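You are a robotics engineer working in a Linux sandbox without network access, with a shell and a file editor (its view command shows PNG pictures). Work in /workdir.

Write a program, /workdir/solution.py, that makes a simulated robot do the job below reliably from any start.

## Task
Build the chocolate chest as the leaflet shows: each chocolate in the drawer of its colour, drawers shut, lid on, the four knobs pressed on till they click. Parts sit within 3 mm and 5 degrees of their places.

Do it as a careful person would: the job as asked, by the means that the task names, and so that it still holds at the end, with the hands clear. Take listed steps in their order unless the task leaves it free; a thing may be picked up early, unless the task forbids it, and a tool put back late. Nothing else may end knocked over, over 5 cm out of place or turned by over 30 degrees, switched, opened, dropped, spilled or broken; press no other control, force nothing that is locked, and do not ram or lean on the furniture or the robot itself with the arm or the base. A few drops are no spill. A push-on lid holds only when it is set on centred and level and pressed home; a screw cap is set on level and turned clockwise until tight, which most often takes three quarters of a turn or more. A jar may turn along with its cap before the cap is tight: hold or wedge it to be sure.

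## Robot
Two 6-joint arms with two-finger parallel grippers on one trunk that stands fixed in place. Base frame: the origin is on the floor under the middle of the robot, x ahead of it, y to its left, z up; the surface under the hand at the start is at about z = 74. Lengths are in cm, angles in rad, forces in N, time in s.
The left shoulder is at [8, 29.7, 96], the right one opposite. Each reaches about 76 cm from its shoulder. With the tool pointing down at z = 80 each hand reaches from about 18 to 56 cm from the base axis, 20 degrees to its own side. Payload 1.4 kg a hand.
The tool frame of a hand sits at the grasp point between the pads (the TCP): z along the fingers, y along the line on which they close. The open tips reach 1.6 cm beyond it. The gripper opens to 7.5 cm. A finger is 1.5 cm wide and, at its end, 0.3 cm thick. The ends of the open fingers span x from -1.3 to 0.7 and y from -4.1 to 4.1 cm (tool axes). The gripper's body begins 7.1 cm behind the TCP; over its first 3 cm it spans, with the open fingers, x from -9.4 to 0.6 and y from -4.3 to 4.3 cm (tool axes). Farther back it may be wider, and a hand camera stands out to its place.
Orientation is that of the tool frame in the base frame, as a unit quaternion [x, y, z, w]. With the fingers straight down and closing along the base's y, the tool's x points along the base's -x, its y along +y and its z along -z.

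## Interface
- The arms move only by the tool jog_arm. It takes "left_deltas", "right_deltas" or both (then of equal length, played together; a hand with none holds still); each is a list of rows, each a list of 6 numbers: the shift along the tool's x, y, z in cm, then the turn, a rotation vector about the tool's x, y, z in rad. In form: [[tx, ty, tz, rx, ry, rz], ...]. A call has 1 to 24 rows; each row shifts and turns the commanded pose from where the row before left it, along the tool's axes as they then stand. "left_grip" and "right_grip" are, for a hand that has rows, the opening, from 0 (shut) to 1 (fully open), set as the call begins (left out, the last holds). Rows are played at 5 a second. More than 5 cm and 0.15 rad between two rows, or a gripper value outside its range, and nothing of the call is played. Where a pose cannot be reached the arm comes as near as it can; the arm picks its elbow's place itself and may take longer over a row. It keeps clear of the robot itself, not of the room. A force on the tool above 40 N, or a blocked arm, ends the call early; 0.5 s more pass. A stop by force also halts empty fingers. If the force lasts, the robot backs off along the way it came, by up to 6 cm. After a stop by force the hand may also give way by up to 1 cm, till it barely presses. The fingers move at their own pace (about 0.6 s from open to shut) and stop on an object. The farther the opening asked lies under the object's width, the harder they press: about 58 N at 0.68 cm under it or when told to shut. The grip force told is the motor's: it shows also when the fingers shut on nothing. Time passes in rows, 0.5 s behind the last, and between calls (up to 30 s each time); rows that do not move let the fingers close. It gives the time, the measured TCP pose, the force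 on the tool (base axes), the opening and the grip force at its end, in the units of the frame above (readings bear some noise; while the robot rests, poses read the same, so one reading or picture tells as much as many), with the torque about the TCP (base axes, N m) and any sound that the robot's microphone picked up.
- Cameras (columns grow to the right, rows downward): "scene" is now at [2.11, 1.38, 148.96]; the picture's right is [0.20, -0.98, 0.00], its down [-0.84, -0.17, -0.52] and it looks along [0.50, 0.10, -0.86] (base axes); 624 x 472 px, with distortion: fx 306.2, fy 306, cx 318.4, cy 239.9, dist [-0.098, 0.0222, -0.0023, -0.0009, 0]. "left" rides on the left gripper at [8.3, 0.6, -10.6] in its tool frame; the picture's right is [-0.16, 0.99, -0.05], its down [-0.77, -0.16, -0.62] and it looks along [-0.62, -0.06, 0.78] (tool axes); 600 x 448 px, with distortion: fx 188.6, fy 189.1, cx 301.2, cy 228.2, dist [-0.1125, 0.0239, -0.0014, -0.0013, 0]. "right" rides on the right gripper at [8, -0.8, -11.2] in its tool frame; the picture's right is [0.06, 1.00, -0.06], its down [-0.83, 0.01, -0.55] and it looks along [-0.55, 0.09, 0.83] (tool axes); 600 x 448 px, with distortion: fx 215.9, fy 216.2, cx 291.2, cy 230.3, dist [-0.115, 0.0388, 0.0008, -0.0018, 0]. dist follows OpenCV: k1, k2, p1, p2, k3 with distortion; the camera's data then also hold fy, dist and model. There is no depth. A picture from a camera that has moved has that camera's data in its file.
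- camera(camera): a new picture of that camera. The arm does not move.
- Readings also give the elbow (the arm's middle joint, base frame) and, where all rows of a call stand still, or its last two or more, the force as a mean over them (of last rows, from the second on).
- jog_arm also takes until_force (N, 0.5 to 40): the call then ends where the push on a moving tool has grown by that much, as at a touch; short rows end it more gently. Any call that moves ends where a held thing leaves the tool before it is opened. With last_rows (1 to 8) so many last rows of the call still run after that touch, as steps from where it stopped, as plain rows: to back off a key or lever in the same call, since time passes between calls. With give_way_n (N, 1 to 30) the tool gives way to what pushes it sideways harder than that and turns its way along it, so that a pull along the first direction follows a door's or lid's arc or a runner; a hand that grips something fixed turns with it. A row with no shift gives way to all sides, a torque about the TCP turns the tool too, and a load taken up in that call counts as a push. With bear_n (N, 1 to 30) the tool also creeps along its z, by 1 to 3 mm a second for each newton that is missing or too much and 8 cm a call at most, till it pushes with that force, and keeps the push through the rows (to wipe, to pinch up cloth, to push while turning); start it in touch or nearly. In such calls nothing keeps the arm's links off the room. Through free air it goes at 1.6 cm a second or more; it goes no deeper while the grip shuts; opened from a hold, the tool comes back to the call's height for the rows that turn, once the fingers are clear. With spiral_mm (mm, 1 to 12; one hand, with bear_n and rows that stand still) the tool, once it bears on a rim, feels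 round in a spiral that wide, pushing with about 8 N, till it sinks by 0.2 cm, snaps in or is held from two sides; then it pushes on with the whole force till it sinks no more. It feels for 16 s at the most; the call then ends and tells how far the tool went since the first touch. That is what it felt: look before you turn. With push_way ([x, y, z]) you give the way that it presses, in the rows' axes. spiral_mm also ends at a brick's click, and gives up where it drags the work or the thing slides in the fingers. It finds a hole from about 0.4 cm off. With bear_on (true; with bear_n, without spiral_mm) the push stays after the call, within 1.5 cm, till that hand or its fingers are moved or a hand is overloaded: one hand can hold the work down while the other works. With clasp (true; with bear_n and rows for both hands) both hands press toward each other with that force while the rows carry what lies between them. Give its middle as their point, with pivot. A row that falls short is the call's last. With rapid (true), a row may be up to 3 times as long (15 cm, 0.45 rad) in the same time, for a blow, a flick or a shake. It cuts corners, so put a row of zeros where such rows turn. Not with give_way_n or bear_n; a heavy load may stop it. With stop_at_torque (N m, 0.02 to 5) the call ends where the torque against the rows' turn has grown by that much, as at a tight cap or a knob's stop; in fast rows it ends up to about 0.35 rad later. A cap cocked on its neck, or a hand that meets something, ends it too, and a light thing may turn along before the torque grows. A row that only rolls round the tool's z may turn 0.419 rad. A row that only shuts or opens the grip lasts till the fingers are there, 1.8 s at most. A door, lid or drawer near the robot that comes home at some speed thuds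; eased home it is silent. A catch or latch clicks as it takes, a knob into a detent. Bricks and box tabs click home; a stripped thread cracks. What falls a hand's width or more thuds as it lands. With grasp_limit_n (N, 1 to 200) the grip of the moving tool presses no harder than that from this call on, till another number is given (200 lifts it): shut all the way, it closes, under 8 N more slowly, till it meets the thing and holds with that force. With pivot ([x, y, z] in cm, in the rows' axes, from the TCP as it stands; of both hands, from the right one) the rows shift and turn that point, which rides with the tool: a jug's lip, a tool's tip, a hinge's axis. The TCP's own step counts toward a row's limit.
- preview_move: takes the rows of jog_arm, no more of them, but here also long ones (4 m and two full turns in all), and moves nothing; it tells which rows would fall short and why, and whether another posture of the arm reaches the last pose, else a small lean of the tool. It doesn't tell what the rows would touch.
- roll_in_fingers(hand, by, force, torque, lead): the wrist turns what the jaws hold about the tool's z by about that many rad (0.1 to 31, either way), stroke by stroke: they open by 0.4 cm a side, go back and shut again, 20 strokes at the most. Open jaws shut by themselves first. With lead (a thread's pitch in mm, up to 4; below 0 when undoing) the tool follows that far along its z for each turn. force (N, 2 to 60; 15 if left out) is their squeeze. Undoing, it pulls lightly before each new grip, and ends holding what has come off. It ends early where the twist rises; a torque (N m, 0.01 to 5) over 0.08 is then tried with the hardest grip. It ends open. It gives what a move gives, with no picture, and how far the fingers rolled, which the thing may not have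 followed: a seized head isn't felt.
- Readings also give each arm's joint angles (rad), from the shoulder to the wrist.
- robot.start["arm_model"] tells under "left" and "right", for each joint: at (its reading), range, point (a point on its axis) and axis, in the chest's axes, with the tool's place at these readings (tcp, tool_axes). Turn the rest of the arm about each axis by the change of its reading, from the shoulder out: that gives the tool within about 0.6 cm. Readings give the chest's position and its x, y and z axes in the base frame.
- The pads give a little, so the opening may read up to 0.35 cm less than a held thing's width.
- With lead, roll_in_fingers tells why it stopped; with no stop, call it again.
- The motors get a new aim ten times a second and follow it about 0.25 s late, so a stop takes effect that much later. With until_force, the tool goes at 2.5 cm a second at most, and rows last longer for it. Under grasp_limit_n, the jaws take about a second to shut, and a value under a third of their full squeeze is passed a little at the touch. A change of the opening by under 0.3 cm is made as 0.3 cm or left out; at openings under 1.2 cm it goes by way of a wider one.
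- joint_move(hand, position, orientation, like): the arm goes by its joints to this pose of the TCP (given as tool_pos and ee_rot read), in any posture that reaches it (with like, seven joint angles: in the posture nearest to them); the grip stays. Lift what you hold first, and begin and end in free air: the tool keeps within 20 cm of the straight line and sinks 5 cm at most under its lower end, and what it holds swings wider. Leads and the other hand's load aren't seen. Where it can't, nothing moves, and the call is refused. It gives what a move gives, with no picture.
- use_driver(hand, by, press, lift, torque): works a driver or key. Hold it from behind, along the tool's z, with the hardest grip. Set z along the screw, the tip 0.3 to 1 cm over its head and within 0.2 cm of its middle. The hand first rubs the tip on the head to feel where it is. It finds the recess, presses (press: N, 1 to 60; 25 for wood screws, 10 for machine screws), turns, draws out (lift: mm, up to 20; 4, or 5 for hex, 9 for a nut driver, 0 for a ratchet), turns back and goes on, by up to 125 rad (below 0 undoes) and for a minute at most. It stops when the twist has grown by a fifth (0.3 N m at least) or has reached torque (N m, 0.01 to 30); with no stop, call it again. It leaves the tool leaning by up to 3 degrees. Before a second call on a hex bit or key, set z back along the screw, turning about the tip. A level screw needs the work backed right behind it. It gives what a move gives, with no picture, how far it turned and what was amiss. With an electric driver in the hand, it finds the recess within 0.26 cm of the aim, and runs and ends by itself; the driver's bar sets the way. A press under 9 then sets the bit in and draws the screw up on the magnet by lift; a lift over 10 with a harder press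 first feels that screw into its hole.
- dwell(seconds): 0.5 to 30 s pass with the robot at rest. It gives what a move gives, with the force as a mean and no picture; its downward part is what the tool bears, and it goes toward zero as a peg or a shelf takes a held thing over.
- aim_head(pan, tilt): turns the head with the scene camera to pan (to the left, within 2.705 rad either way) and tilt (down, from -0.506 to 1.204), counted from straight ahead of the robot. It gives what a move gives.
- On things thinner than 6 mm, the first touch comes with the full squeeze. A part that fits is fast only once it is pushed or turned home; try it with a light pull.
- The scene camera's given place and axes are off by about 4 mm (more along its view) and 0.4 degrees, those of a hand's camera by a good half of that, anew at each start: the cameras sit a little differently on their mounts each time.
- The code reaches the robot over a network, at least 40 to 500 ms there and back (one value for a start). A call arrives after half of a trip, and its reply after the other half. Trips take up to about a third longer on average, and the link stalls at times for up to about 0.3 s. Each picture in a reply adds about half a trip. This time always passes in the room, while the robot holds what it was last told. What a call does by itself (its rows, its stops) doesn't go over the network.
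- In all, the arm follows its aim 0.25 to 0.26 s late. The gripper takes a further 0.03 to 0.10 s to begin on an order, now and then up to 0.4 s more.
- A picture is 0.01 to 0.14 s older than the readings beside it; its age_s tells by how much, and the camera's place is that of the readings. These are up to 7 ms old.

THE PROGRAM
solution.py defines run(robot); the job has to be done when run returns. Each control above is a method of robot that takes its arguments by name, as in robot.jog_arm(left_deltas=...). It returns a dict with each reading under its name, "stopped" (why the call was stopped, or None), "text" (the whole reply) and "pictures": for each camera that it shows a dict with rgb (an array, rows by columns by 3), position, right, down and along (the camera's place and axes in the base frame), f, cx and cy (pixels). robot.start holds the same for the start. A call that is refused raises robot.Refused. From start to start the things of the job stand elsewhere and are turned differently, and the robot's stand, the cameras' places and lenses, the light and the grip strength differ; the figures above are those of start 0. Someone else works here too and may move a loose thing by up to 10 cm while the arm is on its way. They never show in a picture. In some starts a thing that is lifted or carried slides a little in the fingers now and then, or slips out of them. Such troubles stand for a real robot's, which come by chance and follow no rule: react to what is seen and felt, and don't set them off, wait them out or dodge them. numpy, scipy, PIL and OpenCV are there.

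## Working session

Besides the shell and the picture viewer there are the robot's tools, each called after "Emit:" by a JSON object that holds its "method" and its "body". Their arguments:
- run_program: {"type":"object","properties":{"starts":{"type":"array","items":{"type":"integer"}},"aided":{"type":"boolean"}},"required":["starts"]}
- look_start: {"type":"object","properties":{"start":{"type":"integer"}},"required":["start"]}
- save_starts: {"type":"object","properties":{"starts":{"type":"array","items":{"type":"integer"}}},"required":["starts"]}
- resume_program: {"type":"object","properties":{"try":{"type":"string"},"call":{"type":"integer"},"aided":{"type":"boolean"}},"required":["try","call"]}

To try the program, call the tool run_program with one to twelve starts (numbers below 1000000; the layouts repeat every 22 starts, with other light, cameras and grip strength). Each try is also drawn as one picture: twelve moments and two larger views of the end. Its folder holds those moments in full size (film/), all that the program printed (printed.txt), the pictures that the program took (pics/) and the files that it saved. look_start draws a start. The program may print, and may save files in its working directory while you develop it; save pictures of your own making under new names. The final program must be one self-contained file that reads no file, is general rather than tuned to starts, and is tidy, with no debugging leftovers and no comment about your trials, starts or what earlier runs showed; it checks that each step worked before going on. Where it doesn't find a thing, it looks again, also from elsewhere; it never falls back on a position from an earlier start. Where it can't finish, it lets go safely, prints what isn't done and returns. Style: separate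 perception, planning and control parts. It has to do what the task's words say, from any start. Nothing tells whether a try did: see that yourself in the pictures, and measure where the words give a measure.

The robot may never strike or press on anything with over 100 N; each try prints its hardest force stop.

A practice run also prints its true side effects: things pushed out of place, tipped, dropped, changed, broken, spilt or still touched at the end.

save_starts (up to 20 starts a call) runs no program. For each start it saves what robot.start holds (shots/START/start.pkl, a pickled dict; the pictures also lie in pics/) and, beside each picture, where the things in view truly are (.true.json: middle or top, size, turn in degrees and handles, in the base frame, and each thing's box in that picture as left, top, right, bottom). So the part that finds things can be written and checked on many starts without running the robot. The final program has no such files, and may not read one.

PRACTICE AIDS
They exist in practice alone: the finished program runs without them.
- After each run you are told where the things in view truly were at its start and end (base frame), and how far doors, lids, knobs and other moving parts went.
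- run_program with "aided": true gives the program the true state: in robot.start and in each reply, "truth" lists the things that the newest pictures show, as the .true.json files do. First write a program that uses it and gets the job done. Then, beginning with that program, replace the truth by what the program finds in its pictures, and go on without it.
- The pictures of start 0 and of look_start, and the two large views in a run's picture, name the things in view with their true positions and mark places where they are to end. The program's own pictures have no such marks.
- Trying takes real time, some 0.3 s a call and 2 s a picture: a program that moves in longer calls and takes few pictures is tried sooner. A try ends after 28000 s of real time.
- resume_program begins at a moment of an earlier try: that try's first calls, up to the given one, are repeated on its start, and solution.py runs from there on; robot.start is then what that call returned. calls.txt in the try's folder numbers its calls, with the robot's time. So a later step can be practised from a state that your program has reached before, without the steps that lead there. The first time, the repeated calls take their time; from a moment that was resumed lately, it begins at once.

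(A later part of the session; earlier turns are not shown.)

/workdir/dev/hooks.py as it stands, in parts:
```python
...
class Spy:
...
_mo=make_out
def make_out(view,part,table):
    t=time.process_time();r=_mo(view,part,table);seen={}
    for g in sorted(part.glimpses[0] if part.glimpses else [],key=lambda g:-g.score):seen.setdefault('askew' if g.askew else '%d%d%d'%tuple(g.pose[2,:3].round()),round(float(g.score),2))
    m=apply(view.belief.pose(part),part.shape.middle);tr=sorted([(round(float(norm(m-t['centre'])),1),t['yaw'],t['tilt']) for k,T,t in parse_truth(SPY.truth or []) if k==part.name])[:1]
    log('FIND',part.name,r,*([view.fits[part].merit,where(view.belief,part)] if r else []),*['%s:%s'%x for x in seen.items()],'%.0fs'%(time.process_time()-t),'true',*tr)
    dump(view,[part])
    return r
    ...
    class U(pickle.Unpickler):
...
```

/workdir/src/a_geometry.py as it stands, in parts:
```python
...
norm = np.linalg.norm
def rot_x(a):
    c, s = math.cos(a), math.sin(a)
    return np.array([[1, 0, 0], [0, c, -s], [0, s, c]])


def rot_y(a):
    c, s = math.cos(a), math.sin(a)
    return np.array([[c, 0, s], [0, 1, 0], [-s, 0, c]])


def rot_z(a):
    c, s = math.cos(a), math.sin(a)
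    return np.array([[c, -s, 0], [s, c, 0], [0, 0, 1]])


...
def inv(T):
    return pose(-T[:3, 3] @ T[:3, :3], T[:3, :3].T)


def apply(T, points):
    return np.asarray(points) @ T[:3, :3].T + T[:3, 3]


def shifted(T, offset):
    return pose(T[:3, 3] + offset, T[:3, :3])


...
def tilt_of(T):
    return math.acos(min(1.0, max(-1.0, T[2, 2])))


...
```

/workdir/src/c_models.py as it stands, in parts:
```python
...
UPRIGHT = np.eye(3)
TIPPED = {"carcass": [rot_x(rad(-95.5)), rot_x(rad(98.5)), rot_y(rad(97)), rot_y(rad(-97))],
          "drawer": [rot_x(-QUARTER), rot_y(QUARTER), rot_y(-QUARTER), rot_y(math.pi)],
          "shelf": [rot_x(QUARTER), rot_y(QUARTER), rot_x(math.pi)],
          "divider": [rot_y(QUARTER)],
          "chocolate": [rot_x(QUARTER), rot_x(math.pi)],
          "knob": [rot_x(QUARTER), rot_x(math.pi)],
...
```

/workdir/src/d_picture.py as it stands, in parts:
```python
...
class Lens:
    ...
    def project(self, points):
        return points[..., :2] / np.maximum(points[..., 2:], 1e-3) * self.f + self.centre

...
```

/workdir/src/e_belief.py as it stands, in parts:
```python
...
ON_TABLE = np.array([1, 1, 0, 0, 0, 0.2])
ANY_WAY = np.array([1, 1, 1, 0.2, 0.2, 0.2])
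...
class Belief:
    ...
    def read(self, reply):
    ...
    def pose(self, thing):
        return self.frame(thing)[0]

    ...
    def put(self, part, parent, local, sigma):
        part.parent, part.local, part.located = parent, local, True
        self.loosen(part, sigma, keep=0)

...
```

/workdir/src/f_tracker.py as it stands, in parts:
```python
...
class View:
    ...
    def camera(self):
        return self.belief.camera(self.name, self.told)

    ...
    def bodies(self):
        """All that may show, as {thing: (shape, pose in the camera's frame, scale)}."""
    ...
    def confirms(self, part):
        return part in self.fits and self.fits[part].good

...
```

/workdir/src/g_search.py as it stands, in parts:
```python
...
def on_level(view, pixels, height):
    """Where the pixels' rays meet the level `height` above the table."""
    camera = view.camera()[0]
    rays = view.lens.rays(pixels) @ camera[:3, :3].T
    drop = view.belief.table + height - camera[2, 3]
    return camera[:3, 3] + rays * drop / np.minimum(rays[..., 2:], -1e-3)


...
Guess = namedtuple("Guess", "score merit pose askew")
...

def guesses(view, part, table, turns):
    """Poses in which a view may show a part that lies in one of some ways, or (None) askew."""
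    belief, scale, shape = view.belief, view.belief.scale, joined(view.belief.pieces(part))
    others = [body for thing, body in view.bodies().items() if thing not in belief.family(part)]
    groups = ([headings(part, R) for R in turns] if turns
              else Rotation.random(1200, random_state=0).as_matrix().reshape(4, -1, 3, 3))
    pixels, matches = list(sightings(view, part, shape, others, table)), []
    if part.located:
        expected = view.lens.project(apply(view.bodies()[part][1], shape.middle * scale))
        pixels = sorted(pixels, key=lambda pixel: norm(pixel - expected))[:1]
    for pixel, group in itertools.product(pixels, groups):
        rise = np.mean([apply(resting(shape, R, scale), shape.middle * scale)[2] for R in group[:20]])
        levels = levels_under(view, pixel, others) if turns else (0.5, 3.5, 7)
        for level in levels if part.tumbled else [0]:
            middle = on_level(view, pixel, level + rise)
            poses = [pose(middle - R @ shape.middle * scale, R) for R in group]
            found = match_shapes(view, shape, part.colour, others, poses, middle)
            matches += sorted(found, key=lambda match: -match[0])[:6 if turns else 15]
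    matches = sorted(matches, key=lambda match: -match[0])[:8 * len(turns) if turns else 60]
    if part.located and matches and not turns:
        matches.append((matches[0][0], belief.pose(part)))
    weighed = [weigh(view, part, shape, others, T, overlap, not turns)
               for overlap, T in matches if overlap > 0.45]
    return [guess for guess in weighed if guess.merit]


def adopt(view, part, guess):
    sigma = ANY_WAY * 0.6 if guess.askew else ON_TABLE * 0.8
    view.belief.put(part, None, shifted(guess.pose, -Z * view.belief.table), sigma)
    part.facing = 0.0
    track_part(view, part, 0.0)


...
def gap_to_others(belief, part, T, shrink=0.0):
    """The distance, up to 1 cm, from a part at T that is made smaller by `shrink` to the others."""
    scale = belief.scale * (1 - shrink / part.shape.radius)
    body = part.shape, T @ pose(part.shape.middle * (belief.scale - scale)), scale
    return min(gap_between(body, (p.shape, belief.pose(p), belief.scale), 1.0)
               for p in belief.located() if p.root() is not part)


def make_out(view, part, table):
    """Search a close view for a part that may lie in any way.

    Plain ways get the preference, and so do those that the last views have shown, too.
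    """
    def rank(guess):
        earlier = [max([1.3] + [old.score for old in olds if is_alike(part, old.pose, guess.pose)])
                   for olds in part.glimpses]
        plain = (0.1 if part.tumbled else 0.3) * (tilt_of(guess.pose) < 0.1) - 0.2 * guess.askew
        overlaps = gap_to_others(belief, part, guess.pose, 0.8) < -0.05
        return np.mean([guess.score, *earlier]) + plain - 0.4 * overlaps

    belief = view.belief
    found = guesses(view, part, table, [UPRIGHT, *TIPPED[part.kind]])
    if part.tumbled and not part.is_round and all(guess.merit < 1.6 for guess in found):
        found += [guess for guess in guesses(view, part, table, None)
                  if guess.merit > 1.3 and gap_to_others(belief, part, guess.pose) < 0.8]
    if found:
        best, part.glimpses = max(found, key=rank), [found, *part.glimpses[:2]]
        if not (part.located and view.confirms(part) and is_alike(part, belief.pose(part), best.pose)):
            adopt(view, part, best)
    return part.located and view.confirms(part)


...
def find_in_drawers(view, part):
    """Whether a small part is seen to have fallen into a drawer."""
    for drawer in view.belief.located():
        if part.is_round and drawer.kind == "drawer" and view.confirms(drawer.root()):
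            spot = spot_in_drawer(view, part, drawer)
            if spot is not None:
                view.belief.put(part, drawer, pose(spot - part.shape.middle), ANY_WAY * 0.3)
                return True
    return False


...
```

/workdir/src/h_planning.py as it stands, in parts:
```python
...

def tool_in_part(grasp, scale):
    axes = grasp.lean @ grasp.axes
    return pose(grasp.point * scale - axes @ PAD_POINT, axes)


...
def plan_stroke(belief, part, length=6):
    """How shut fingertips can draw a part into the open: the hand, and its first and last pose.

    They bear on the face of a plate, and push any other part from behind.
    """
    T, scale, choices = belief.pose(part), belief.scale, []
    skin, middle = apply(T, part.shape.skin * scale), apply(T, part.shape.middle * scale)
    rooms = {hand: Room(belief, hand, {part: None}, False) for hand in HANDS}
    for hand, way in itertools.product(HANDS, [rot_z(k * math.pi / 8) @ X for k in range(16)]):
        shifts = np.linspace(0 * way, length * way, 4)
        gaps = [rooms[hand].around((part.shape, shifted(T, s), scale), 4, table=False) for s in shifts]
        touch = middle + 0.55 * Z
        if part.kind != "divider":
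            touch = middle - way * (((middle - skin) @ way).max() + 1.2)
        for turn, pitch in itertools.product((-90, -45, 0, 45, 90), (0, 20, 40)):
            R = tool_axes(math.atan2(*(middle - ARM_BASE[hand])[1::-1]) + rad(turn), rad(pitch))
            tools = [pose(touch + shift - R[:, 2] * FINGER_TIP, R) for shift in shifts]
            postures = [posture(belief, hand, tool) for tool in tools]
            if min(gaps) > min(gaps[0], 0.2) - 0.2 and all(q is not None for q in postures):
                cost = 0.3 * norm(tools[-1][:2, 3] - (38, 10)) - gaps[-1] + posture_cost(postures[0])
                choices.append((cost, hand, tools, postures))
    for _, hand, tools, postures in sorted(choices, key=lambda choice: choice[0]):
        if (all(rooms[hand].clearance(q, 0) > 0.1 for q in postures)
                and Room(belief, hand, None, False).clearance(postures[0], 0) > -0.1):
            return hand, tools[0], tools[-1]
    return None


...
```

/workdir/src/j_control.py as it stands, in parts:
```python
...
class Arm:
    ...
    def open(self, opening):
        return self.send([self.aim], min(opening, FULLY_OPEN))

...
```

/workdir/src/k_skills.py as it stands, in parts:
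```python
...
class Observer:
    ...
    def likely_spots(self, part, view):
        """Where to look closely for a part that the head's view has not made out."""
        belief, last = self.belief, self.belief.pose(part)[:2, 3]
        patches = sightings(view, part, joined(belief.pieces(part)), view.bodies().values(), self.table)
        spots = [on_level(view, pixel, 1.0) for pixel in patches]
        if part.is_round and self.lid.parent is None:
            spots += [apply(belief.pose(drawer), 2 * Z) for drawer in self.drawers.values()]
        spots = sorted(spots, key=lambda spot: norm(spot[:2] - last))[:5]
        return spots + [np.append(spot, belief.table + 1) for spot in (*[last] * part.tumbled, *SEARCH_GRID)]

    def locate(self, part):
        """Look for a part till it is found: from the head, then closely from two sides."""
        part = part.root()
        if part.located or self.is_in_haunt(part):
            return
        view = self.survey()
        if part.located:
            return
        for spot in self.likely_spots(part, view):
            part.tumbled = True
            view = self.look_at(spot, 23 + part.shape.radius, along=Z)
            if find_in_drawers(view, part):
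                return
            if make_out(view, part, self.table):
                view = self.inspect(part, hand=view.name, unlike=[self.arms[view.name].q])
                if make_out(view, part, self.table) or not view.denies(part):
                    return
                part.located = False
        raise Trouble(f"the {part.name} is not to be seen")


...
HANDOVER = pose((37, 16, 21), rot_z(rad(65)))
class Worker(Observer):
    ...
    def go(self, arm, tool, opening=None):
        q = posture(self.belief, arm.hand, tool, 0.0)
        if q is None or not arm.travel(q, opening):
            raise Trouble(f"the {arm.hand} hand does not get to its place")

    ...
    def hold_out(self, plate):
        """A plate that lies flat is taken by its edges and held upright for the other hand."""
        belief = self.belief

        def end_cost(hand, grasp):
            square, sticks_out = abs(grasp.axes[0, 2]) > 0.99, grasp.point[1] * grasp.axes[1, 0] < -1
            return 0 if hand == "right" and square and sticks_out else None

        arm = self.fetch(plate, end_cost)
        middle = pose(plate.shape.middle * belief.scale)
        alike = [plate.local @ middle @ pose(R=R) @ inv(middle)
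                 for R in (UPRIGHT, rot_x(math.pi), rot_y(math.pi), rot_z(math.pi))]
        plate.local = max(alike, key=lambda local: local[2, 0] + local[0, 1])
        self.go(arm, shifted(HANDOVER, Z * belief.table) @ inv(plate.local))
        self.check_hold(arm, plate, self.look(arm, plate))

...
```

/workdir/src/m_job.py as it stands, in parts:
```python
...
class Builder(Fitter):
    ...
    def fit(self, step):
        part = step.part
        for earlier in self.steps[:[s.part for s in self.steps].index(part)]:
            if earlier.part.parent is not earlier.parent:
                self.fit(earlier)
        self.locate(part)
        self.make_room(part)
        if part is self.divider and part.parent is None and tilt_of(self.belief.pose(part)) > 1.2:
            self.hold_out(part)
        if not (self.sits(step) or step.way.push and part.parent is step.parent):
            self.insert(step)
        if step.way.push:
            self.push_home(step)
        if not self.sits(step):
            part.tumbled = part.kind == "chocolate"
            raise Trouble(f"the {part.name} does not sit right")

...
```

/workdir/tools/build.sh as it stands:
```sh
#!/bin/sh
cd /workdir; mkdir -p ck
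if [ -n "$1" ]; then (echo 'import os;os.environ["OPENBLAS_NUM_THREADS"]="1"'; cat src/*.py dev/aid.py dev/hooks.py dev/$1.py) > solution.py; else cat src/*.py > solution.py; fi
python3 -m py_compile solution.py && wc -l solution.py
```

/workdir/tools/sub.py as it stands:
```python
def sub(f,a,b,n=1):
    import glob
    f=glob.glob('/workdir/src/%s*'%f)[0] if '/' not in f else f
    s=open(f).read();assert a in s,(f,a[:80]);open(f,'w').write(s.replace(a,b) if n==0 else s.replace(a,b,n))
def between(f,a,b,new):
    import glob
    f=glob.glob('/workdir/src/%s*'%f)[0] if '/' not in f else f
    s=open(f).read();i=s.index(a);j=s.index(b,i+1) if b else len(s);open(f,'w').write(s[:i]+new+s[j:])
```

View /tmp/ov.png

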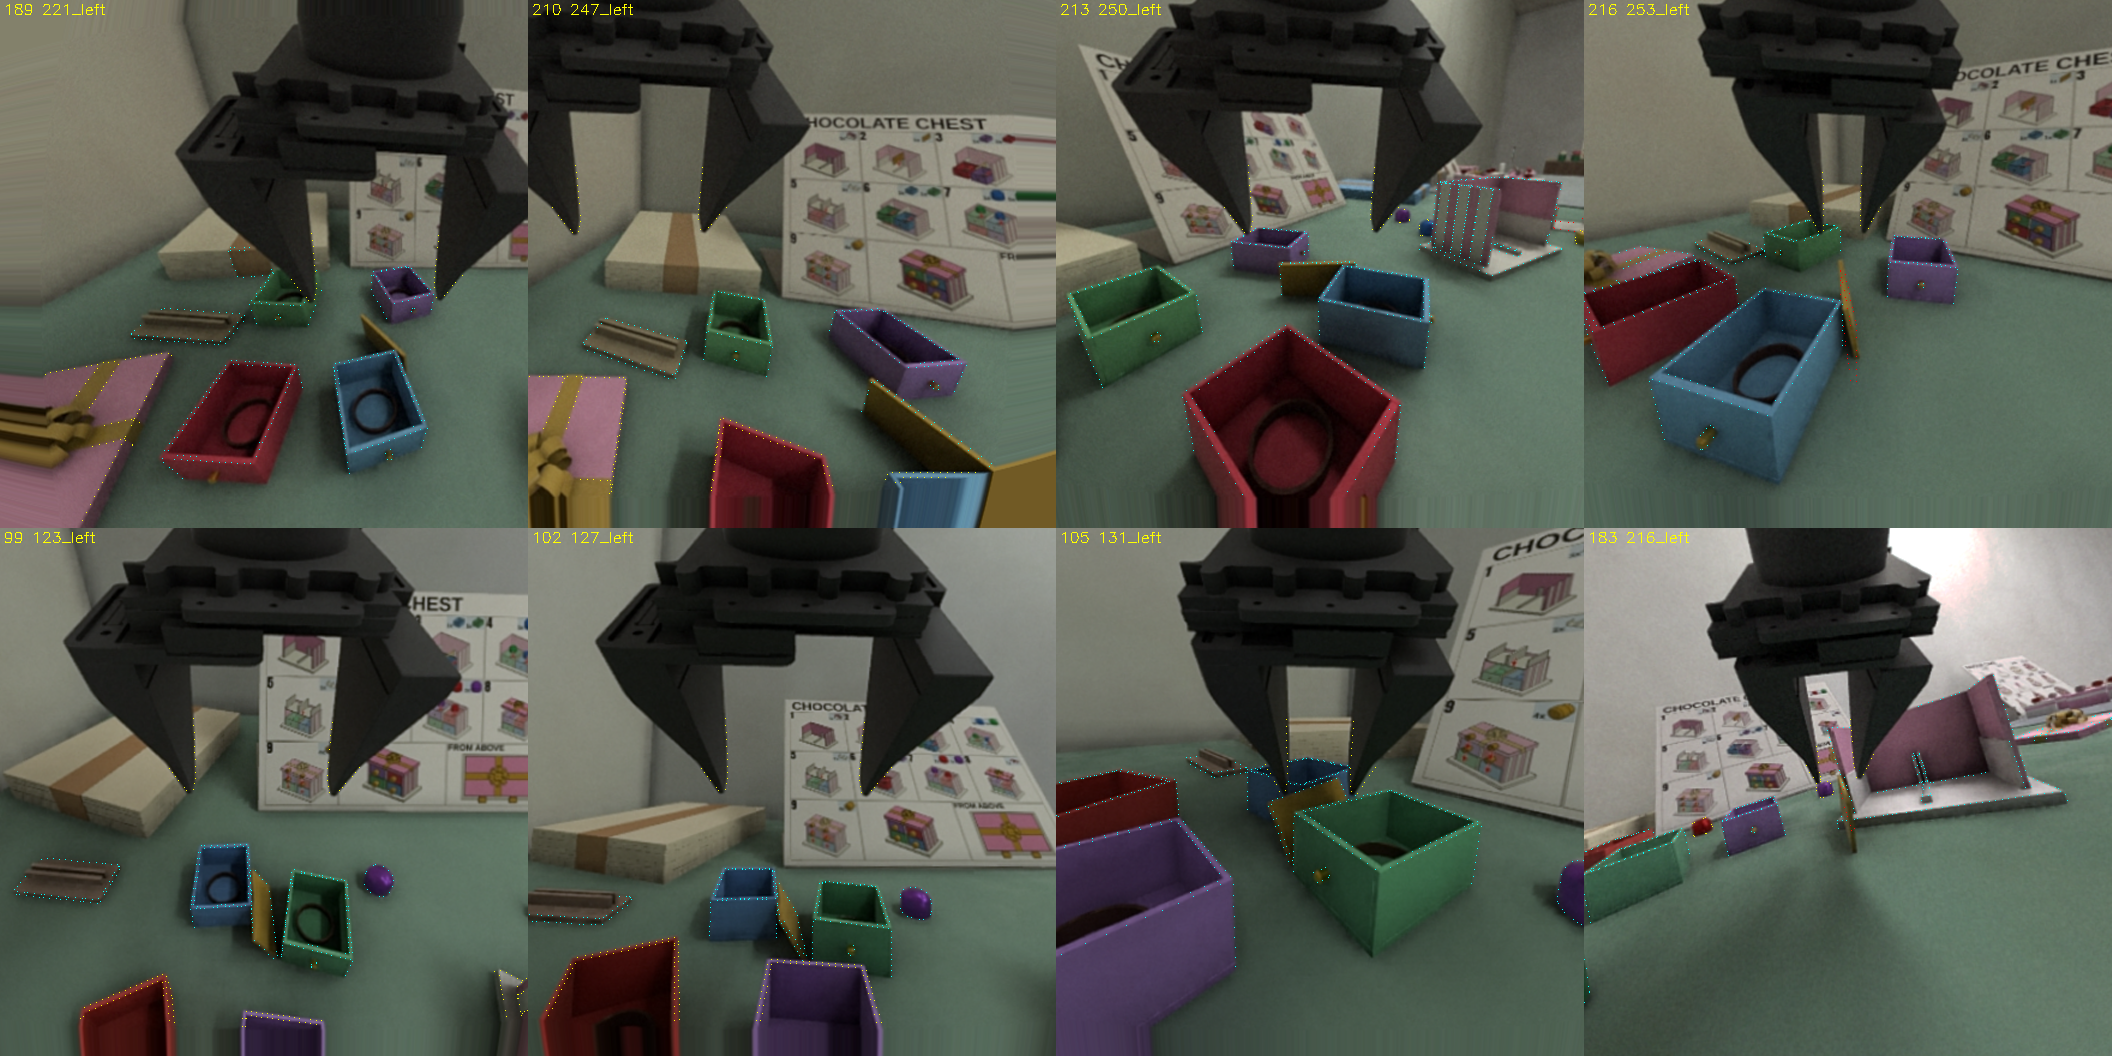

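```bash
cd /workdir && python3 - <<'E'
exec(open('tools/sub.py').read())
sub('h_','''        touch = middle + 0.55 * Z
        if part.kind != "divider":
            touch = middle - way * (((middle - skin) @ way).max() + 1.2)
''','''        touch = middle + (0.55 * Z if lies_flat(belief, part)
                          else way * (((skin - middle) @ way).min() - 1.2))
''')
sub('h_','''They bear on the face of a plate, and push any other part from behind.''','''They bear on a plate that lies flat, and push any other part from behind.''')
sub('h_','''def tool_in_part(''','''def lies_flat(belief, part):
    return part.kind == "divider" and abs(belief.pose(part)[2, 0]) > 0.95


def tool_in_part(''')
sub('m_','''        if part is self.divider and part.parent is None and tilt_of(self.belief.pose(part)) > 1.2:''','''        if part is self.divider and part.parent is None and abs(self.belief.pose(part)[2, 0]) > 0.75:''')
sub('g_','''def guesses(view, part, table, turns):
    """Poses in which a view may show a part that lies in one of some ways, or (None) askew."""''','''def guesses(view, part, table, turns, spot=None):
    """Poses in which a view may show a part that lies in one of some ways, or (None) askew.

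    With a spot, only the patches nearest to it are tried.
    """''')
sub('g_','''    if part.located:
        expected = view.lens.project(apply(view.bodies()[part][1], shape.middle * scale))
        pixels = sorted(pixels, key=lambda pixel: norm(pixel - expected))[:1]
''','''    if spot is not None:
        expected = view.lens.project(apply(inv(view.camera()[0]), spot))
        pixels = sorted(pixels, key=lambda pixel: norm(pixel - expected))[:1 if part.located else 3]
''')
sub('g_','''def adopt(view, part, guess):
    sigma = ANY_WAY * 0.6 if guess.askew else ON_TABLE * 0.8
    view.belief.put(part, None, shifted(guess.pose, -Z * view.belief.table), sigma)
''','''def half_turns(belief, plate, T):
    """The four poses in which a plate takes up the same room as at T."""
    middle = pose(plate.shape.middle * belief.scale)
    return [T @ middle @ pose(R=R) @ inv(middle)
            for R in (UPRIGHT, rot_x(math.pi), rot_y(math.pi), rot_z(math.pi))]


def adopt(view, part, guess):
    T, askew = guess.pose, guess.askew
    if part.kind == "divider":
        T = max(half_turns(view.belief, part, T), key=lambda U: U[2, 2])
        askew = askew or T[2, 2] > 0.5
    sigma = ANY_WAY * 0.6 if askew else ON_TABLE * 0.8
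    view.belief.put(part, None, shifted(T, -Z * view.belief.table), sigma)
''')
sub('g_','''def make_out(view, part, table):
    """Search a close view for a part that may lie in any way.
''','''def make_out(view, part, table, spot=None):
    """Search a close view for a part that may lie in any way, near a spot or its known place.
''')
sub('g_','''        return np.mean([guess.score, *earlier]) + plain - 0.4 * overlaps

    belief = view.belief
    found = guesses(view, part, table, [UPRIGHT, *TIPPED[part.kind]])
    if part.tumbled and not part.is_round and all(guess.merit < 1.6 for guess in found):
        found += [guess for guess in guesses(view, part, table, None)
                  if guess.merit > 1.3 and gap_to_others(belief, part, guess.pose) < 0.8]
''','''        far = max(0, norm(apply(guess.pose, part.shape.middle) - spot) - 5)
        return np.mean([guess.score, *earlier]) + plain - 0.4 * overlaps - 0.04 * far

    belief = view.belief
    if spot is None:
        spot = apply(belief.pose(part), part.shape.middle)
    found = guesses(view, part, table, [UPRIGHT, *TIPPED[part.kind]], spot)
    if part.tumbled and not part.is_round and all(guess.merit < 1.6 for guess in found):
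        found += [guess for guess in guesses(view, part, table, None, spot)
                  if guess.merit > 1.3 and gap_to_others(belief, part, guess.pose) < 0.8]
        if part.located and view.confirms(part):
            found.append(Guess(view.fits[part].merit + 0.4, 0, belief.pose(part), True))
''')
between('k_','''        middle = pose(plate.shape.middle * belief.scale)
        alike''','''        self.go(arm, shifted(HANDOVER''','''        plate.local = max(half_turns(belief, plate, plate.local), key=lambda T: T[2, 0] + T[0, 1])
''')
sub('k_','''            if make_out(view, part, self.table):
                view = self.inspect''','''            if make_out(view, part, self.table, spot):
                view = self.inspect''')
sub('k_','''        spots = [on_level(view, pixel, 1.0) for pixel in patches]
''','''        spots = [spot for pixel in patches if (spot := on_level(view, pixel, 1.0))[0] < 78]
''')
sub('/workdir/dev/hooks.py','''def make_out(view,part,table):
    t=time.process_time();r=_mo(view,part,table)''','''def make_out(view,part,table,spot=None):
    t=time.process_time();r=_mo(view,part,table,spot)''')
E
tools/build.sh x3; python3 tools/lint.py | grep -v 'unused local' | head; cat /tmp/t.py | head -30; timeout 500 python3 /tmp/t.py | tail -30
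```

```text
3219 solution.py
unused globals ['PALETTE', '_', 'grid', 'overlay', 'truth_scale']
unused methods ['persistent_id', 'persistent_load'] unused attrs []
unknown attrs ['play']
long lines 89 276
exec(open('/workdir/dev/lib2.py').read())
np.set_printoptions(precision=2,suppress=True)
def show(run,c,name,located=False):
    v=old_view(run,c);n=name
    if name=='knob':n=min((k for k in v.P if k.startswith('knob')),key=lambda k:not v.was[v.P[k]][2])
    p=v.P.get(n) or v.belief.add_part(*name.split()[::-1]);p.located=located;p.tumbled=True;t=time.time()
    G=guesses(v,p,TABLE,[UPRIGHT,*TIPPED[p.kind]]);seen={}
    for g in sorted(G,key=lambda g:-g.score):seen.setdefault((*g.pose[2,:3].round(1),round(g.pose[2,3]-v.belief.table,1)),g)
    print(run,c,name,'%.1fs'%(time.time()-t),' | '.join('%s %.2f %.2f'%(np.array(k),g.score,g.merit) for k,g in seen.items()))
    ok=make_out(v,p,TABLE);print('   ',ok,p.local[:3,3],p.local[2,:3],v.fits[p].merit if ok else 0)
if __name__=='__main__':
  for a in [('040_start12',349,'green chocolate'),('040_start12',352,'green chocolate'),('040_start8',209,'red drawer')]+[('040_start11',c,'blue drawer') for c in (274,277,280,300,306,310)]+[('040_start10',c,'divider') for c in (173,176)]+[('040_start4',c,'knob') for c in (825,828,833,678,681)]:show(*a)
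040_start12 352 green chocolate 0.2s [0. 0. 1. 0.] 2.07 1.67 | [ 0.   0.  -1.   2.1] 2.07 1.70 | [0.  1.  0.  1.2] 2.02 1.63
    True [56.3  -4.18  0.  ] [0. 0. 1.] 1.8194398364403706
040_start8 209 red drawer 1.2s [0. 0. 1. 0.] 2.10 1.68 | [-0.   0.  -1.   3.1] 1.77 1.35 | [ 0.  -1.   0.   3.1] 1.55 1.17 | [-1.   0.   0.   2.5] 1.20 0.85
    True [62.16 27.29  0.  ] [0. 0. 1.] 1.6473178951369114
040_start11 274 blue drawer 1.8s [0. 0. 1. 0.] 2.25 1.82 | [-0.   0.  -1.   3.4] 1.87 1.58 | [-1.   0.   0.   2.8] 1.58 1.29 | [1.  0.  0.  2.8] 1.33 1.02 | [ 0.  -1.   0.   3.5] 1.25 0.94
    True [39.95  8.93  0.  ] [0. 0. 1.] 1.7665422603002623
040_start11 277 blue drawer 1.6s [0. 0. 1. 0.] 2.12 1.72 | [-0.   0.  -1.   3.4] 1.58 1.19 | [1.  0.  0.  2.8] 1.16 0.82 | [-1.   0.   0.   2.8] 0.98 0.65
    True [39.93  8.96  0.  ] [0. 0. 1.] 1.7128572429134197
040_start11 280 blue drawer 1.2s [0. 0. 1. 0.] 2.03 1.66 | [-0.   0.  -1.   3.4] 2.00 1.62
    True [39.97  8.92  0.  ] [0. 0. 1.] 1.6525872964468025
040_start11 300 blue drawer 1.1s [ 0.  -1.   0.   3.5] 2.31 1.86 | [-1.   0.   0.   2.8] 1.80 1.45 | [1.  0.  0.  2.8] 1.68 1.33 | [0. 0. 1. 0.] 1.56 1.23 | [-0.   0.  -1.   3.4] 1.50 1.12
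    True [31.07 18.54  3.51] [ 0. -1.  0.] 1.8181888918465747
040_start11 306 blue drawer 1.2s [ 0.  -1.   0.   3.5] 2.32 1.88 | [-1.   0.   0.   2.8] 1.67 1.28 | [1.  0.  0.  2.8] 1.67 1.29 | [-0.   0.  -1.   3.4] 1.53 1.13
    True [31.09 18.47  3.51] [ 0. -1.  0.] 1.8822602182626724
040_start11 310 blue drawer 1.9s [ 0.  -1.   0.   3.5] 2.26 1.82 | [-0.   0.  -1.   3.4] 1.84 1.46 | [0. 0. 1. 0.] 1.75 1.38
    True [31.09 18.52  3.51] [ 0. -1.  0.] 1.7791996139687134
040_start10 173 divider 0.7s [-1.   0.   0.   0.9] 2.30 1.92
    True [44.23  7.48  0.94] [-1.  0.  0.] 1.940448697656393
040_start10 176 divider 0.7s [-1.   0.   0.   0.9] 2.29 1.95
    True [42.19  4.56  0.94] [-1.  0.  0.] 1.9588503897252014
040_start4 825 knob 0.2s [0.  1.  0.  0.9] 2.12 1.68 | [0. 0. 1. 0.] 1.85 1.45 | [ 0.   0.  -1.   1.9] 1.53 1.43
    True [ 23.88 -10.55   0.89] [0. 1. 0.] 1.6879634454096806
040_start4 828 knob 0.2s [0.  1.  0.  0.9] 2.19 1.78 | [0. 0. 1. 0.] 1.80 1.40 | [ 0.   0.  -1.   1.9] 1.60 1.48
    True [ 23.87 -10.5    0.89] [0. 1. 0.] 1.7583133508677395
040_start4 833 knob 0.2s [0.  1.  0.  0.9] 2.17 1.73 | [0. 0. 1. 0.] 1.81 1.40
    True [ 23.87 -10.47   0.89] [0. 1. 0.] 1.7024238729528114
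040_start4 678 knob 0.3s [0. 0. 1. 0.] 2.30 1.85 | [ 0.   0.  -1.   1.9] 1.94 1.80 | [0.  1.  0.  0.9] 1.81 1.41
    True [33.69 33.98  0.  ] [0. 0. 1.] 1.8419511461566485
040_start4 681 knob 0.4s [0. 0. 1. 0.] 2.24 1.81 | [0.  1.  0.  0.9] 1.90 1.52 | [ 0.   0.  -1.   1.9] 1.59 1.49
    True [33.67 33.97  0.  ] [0. 0. 1.] 1.8994232805940754
```

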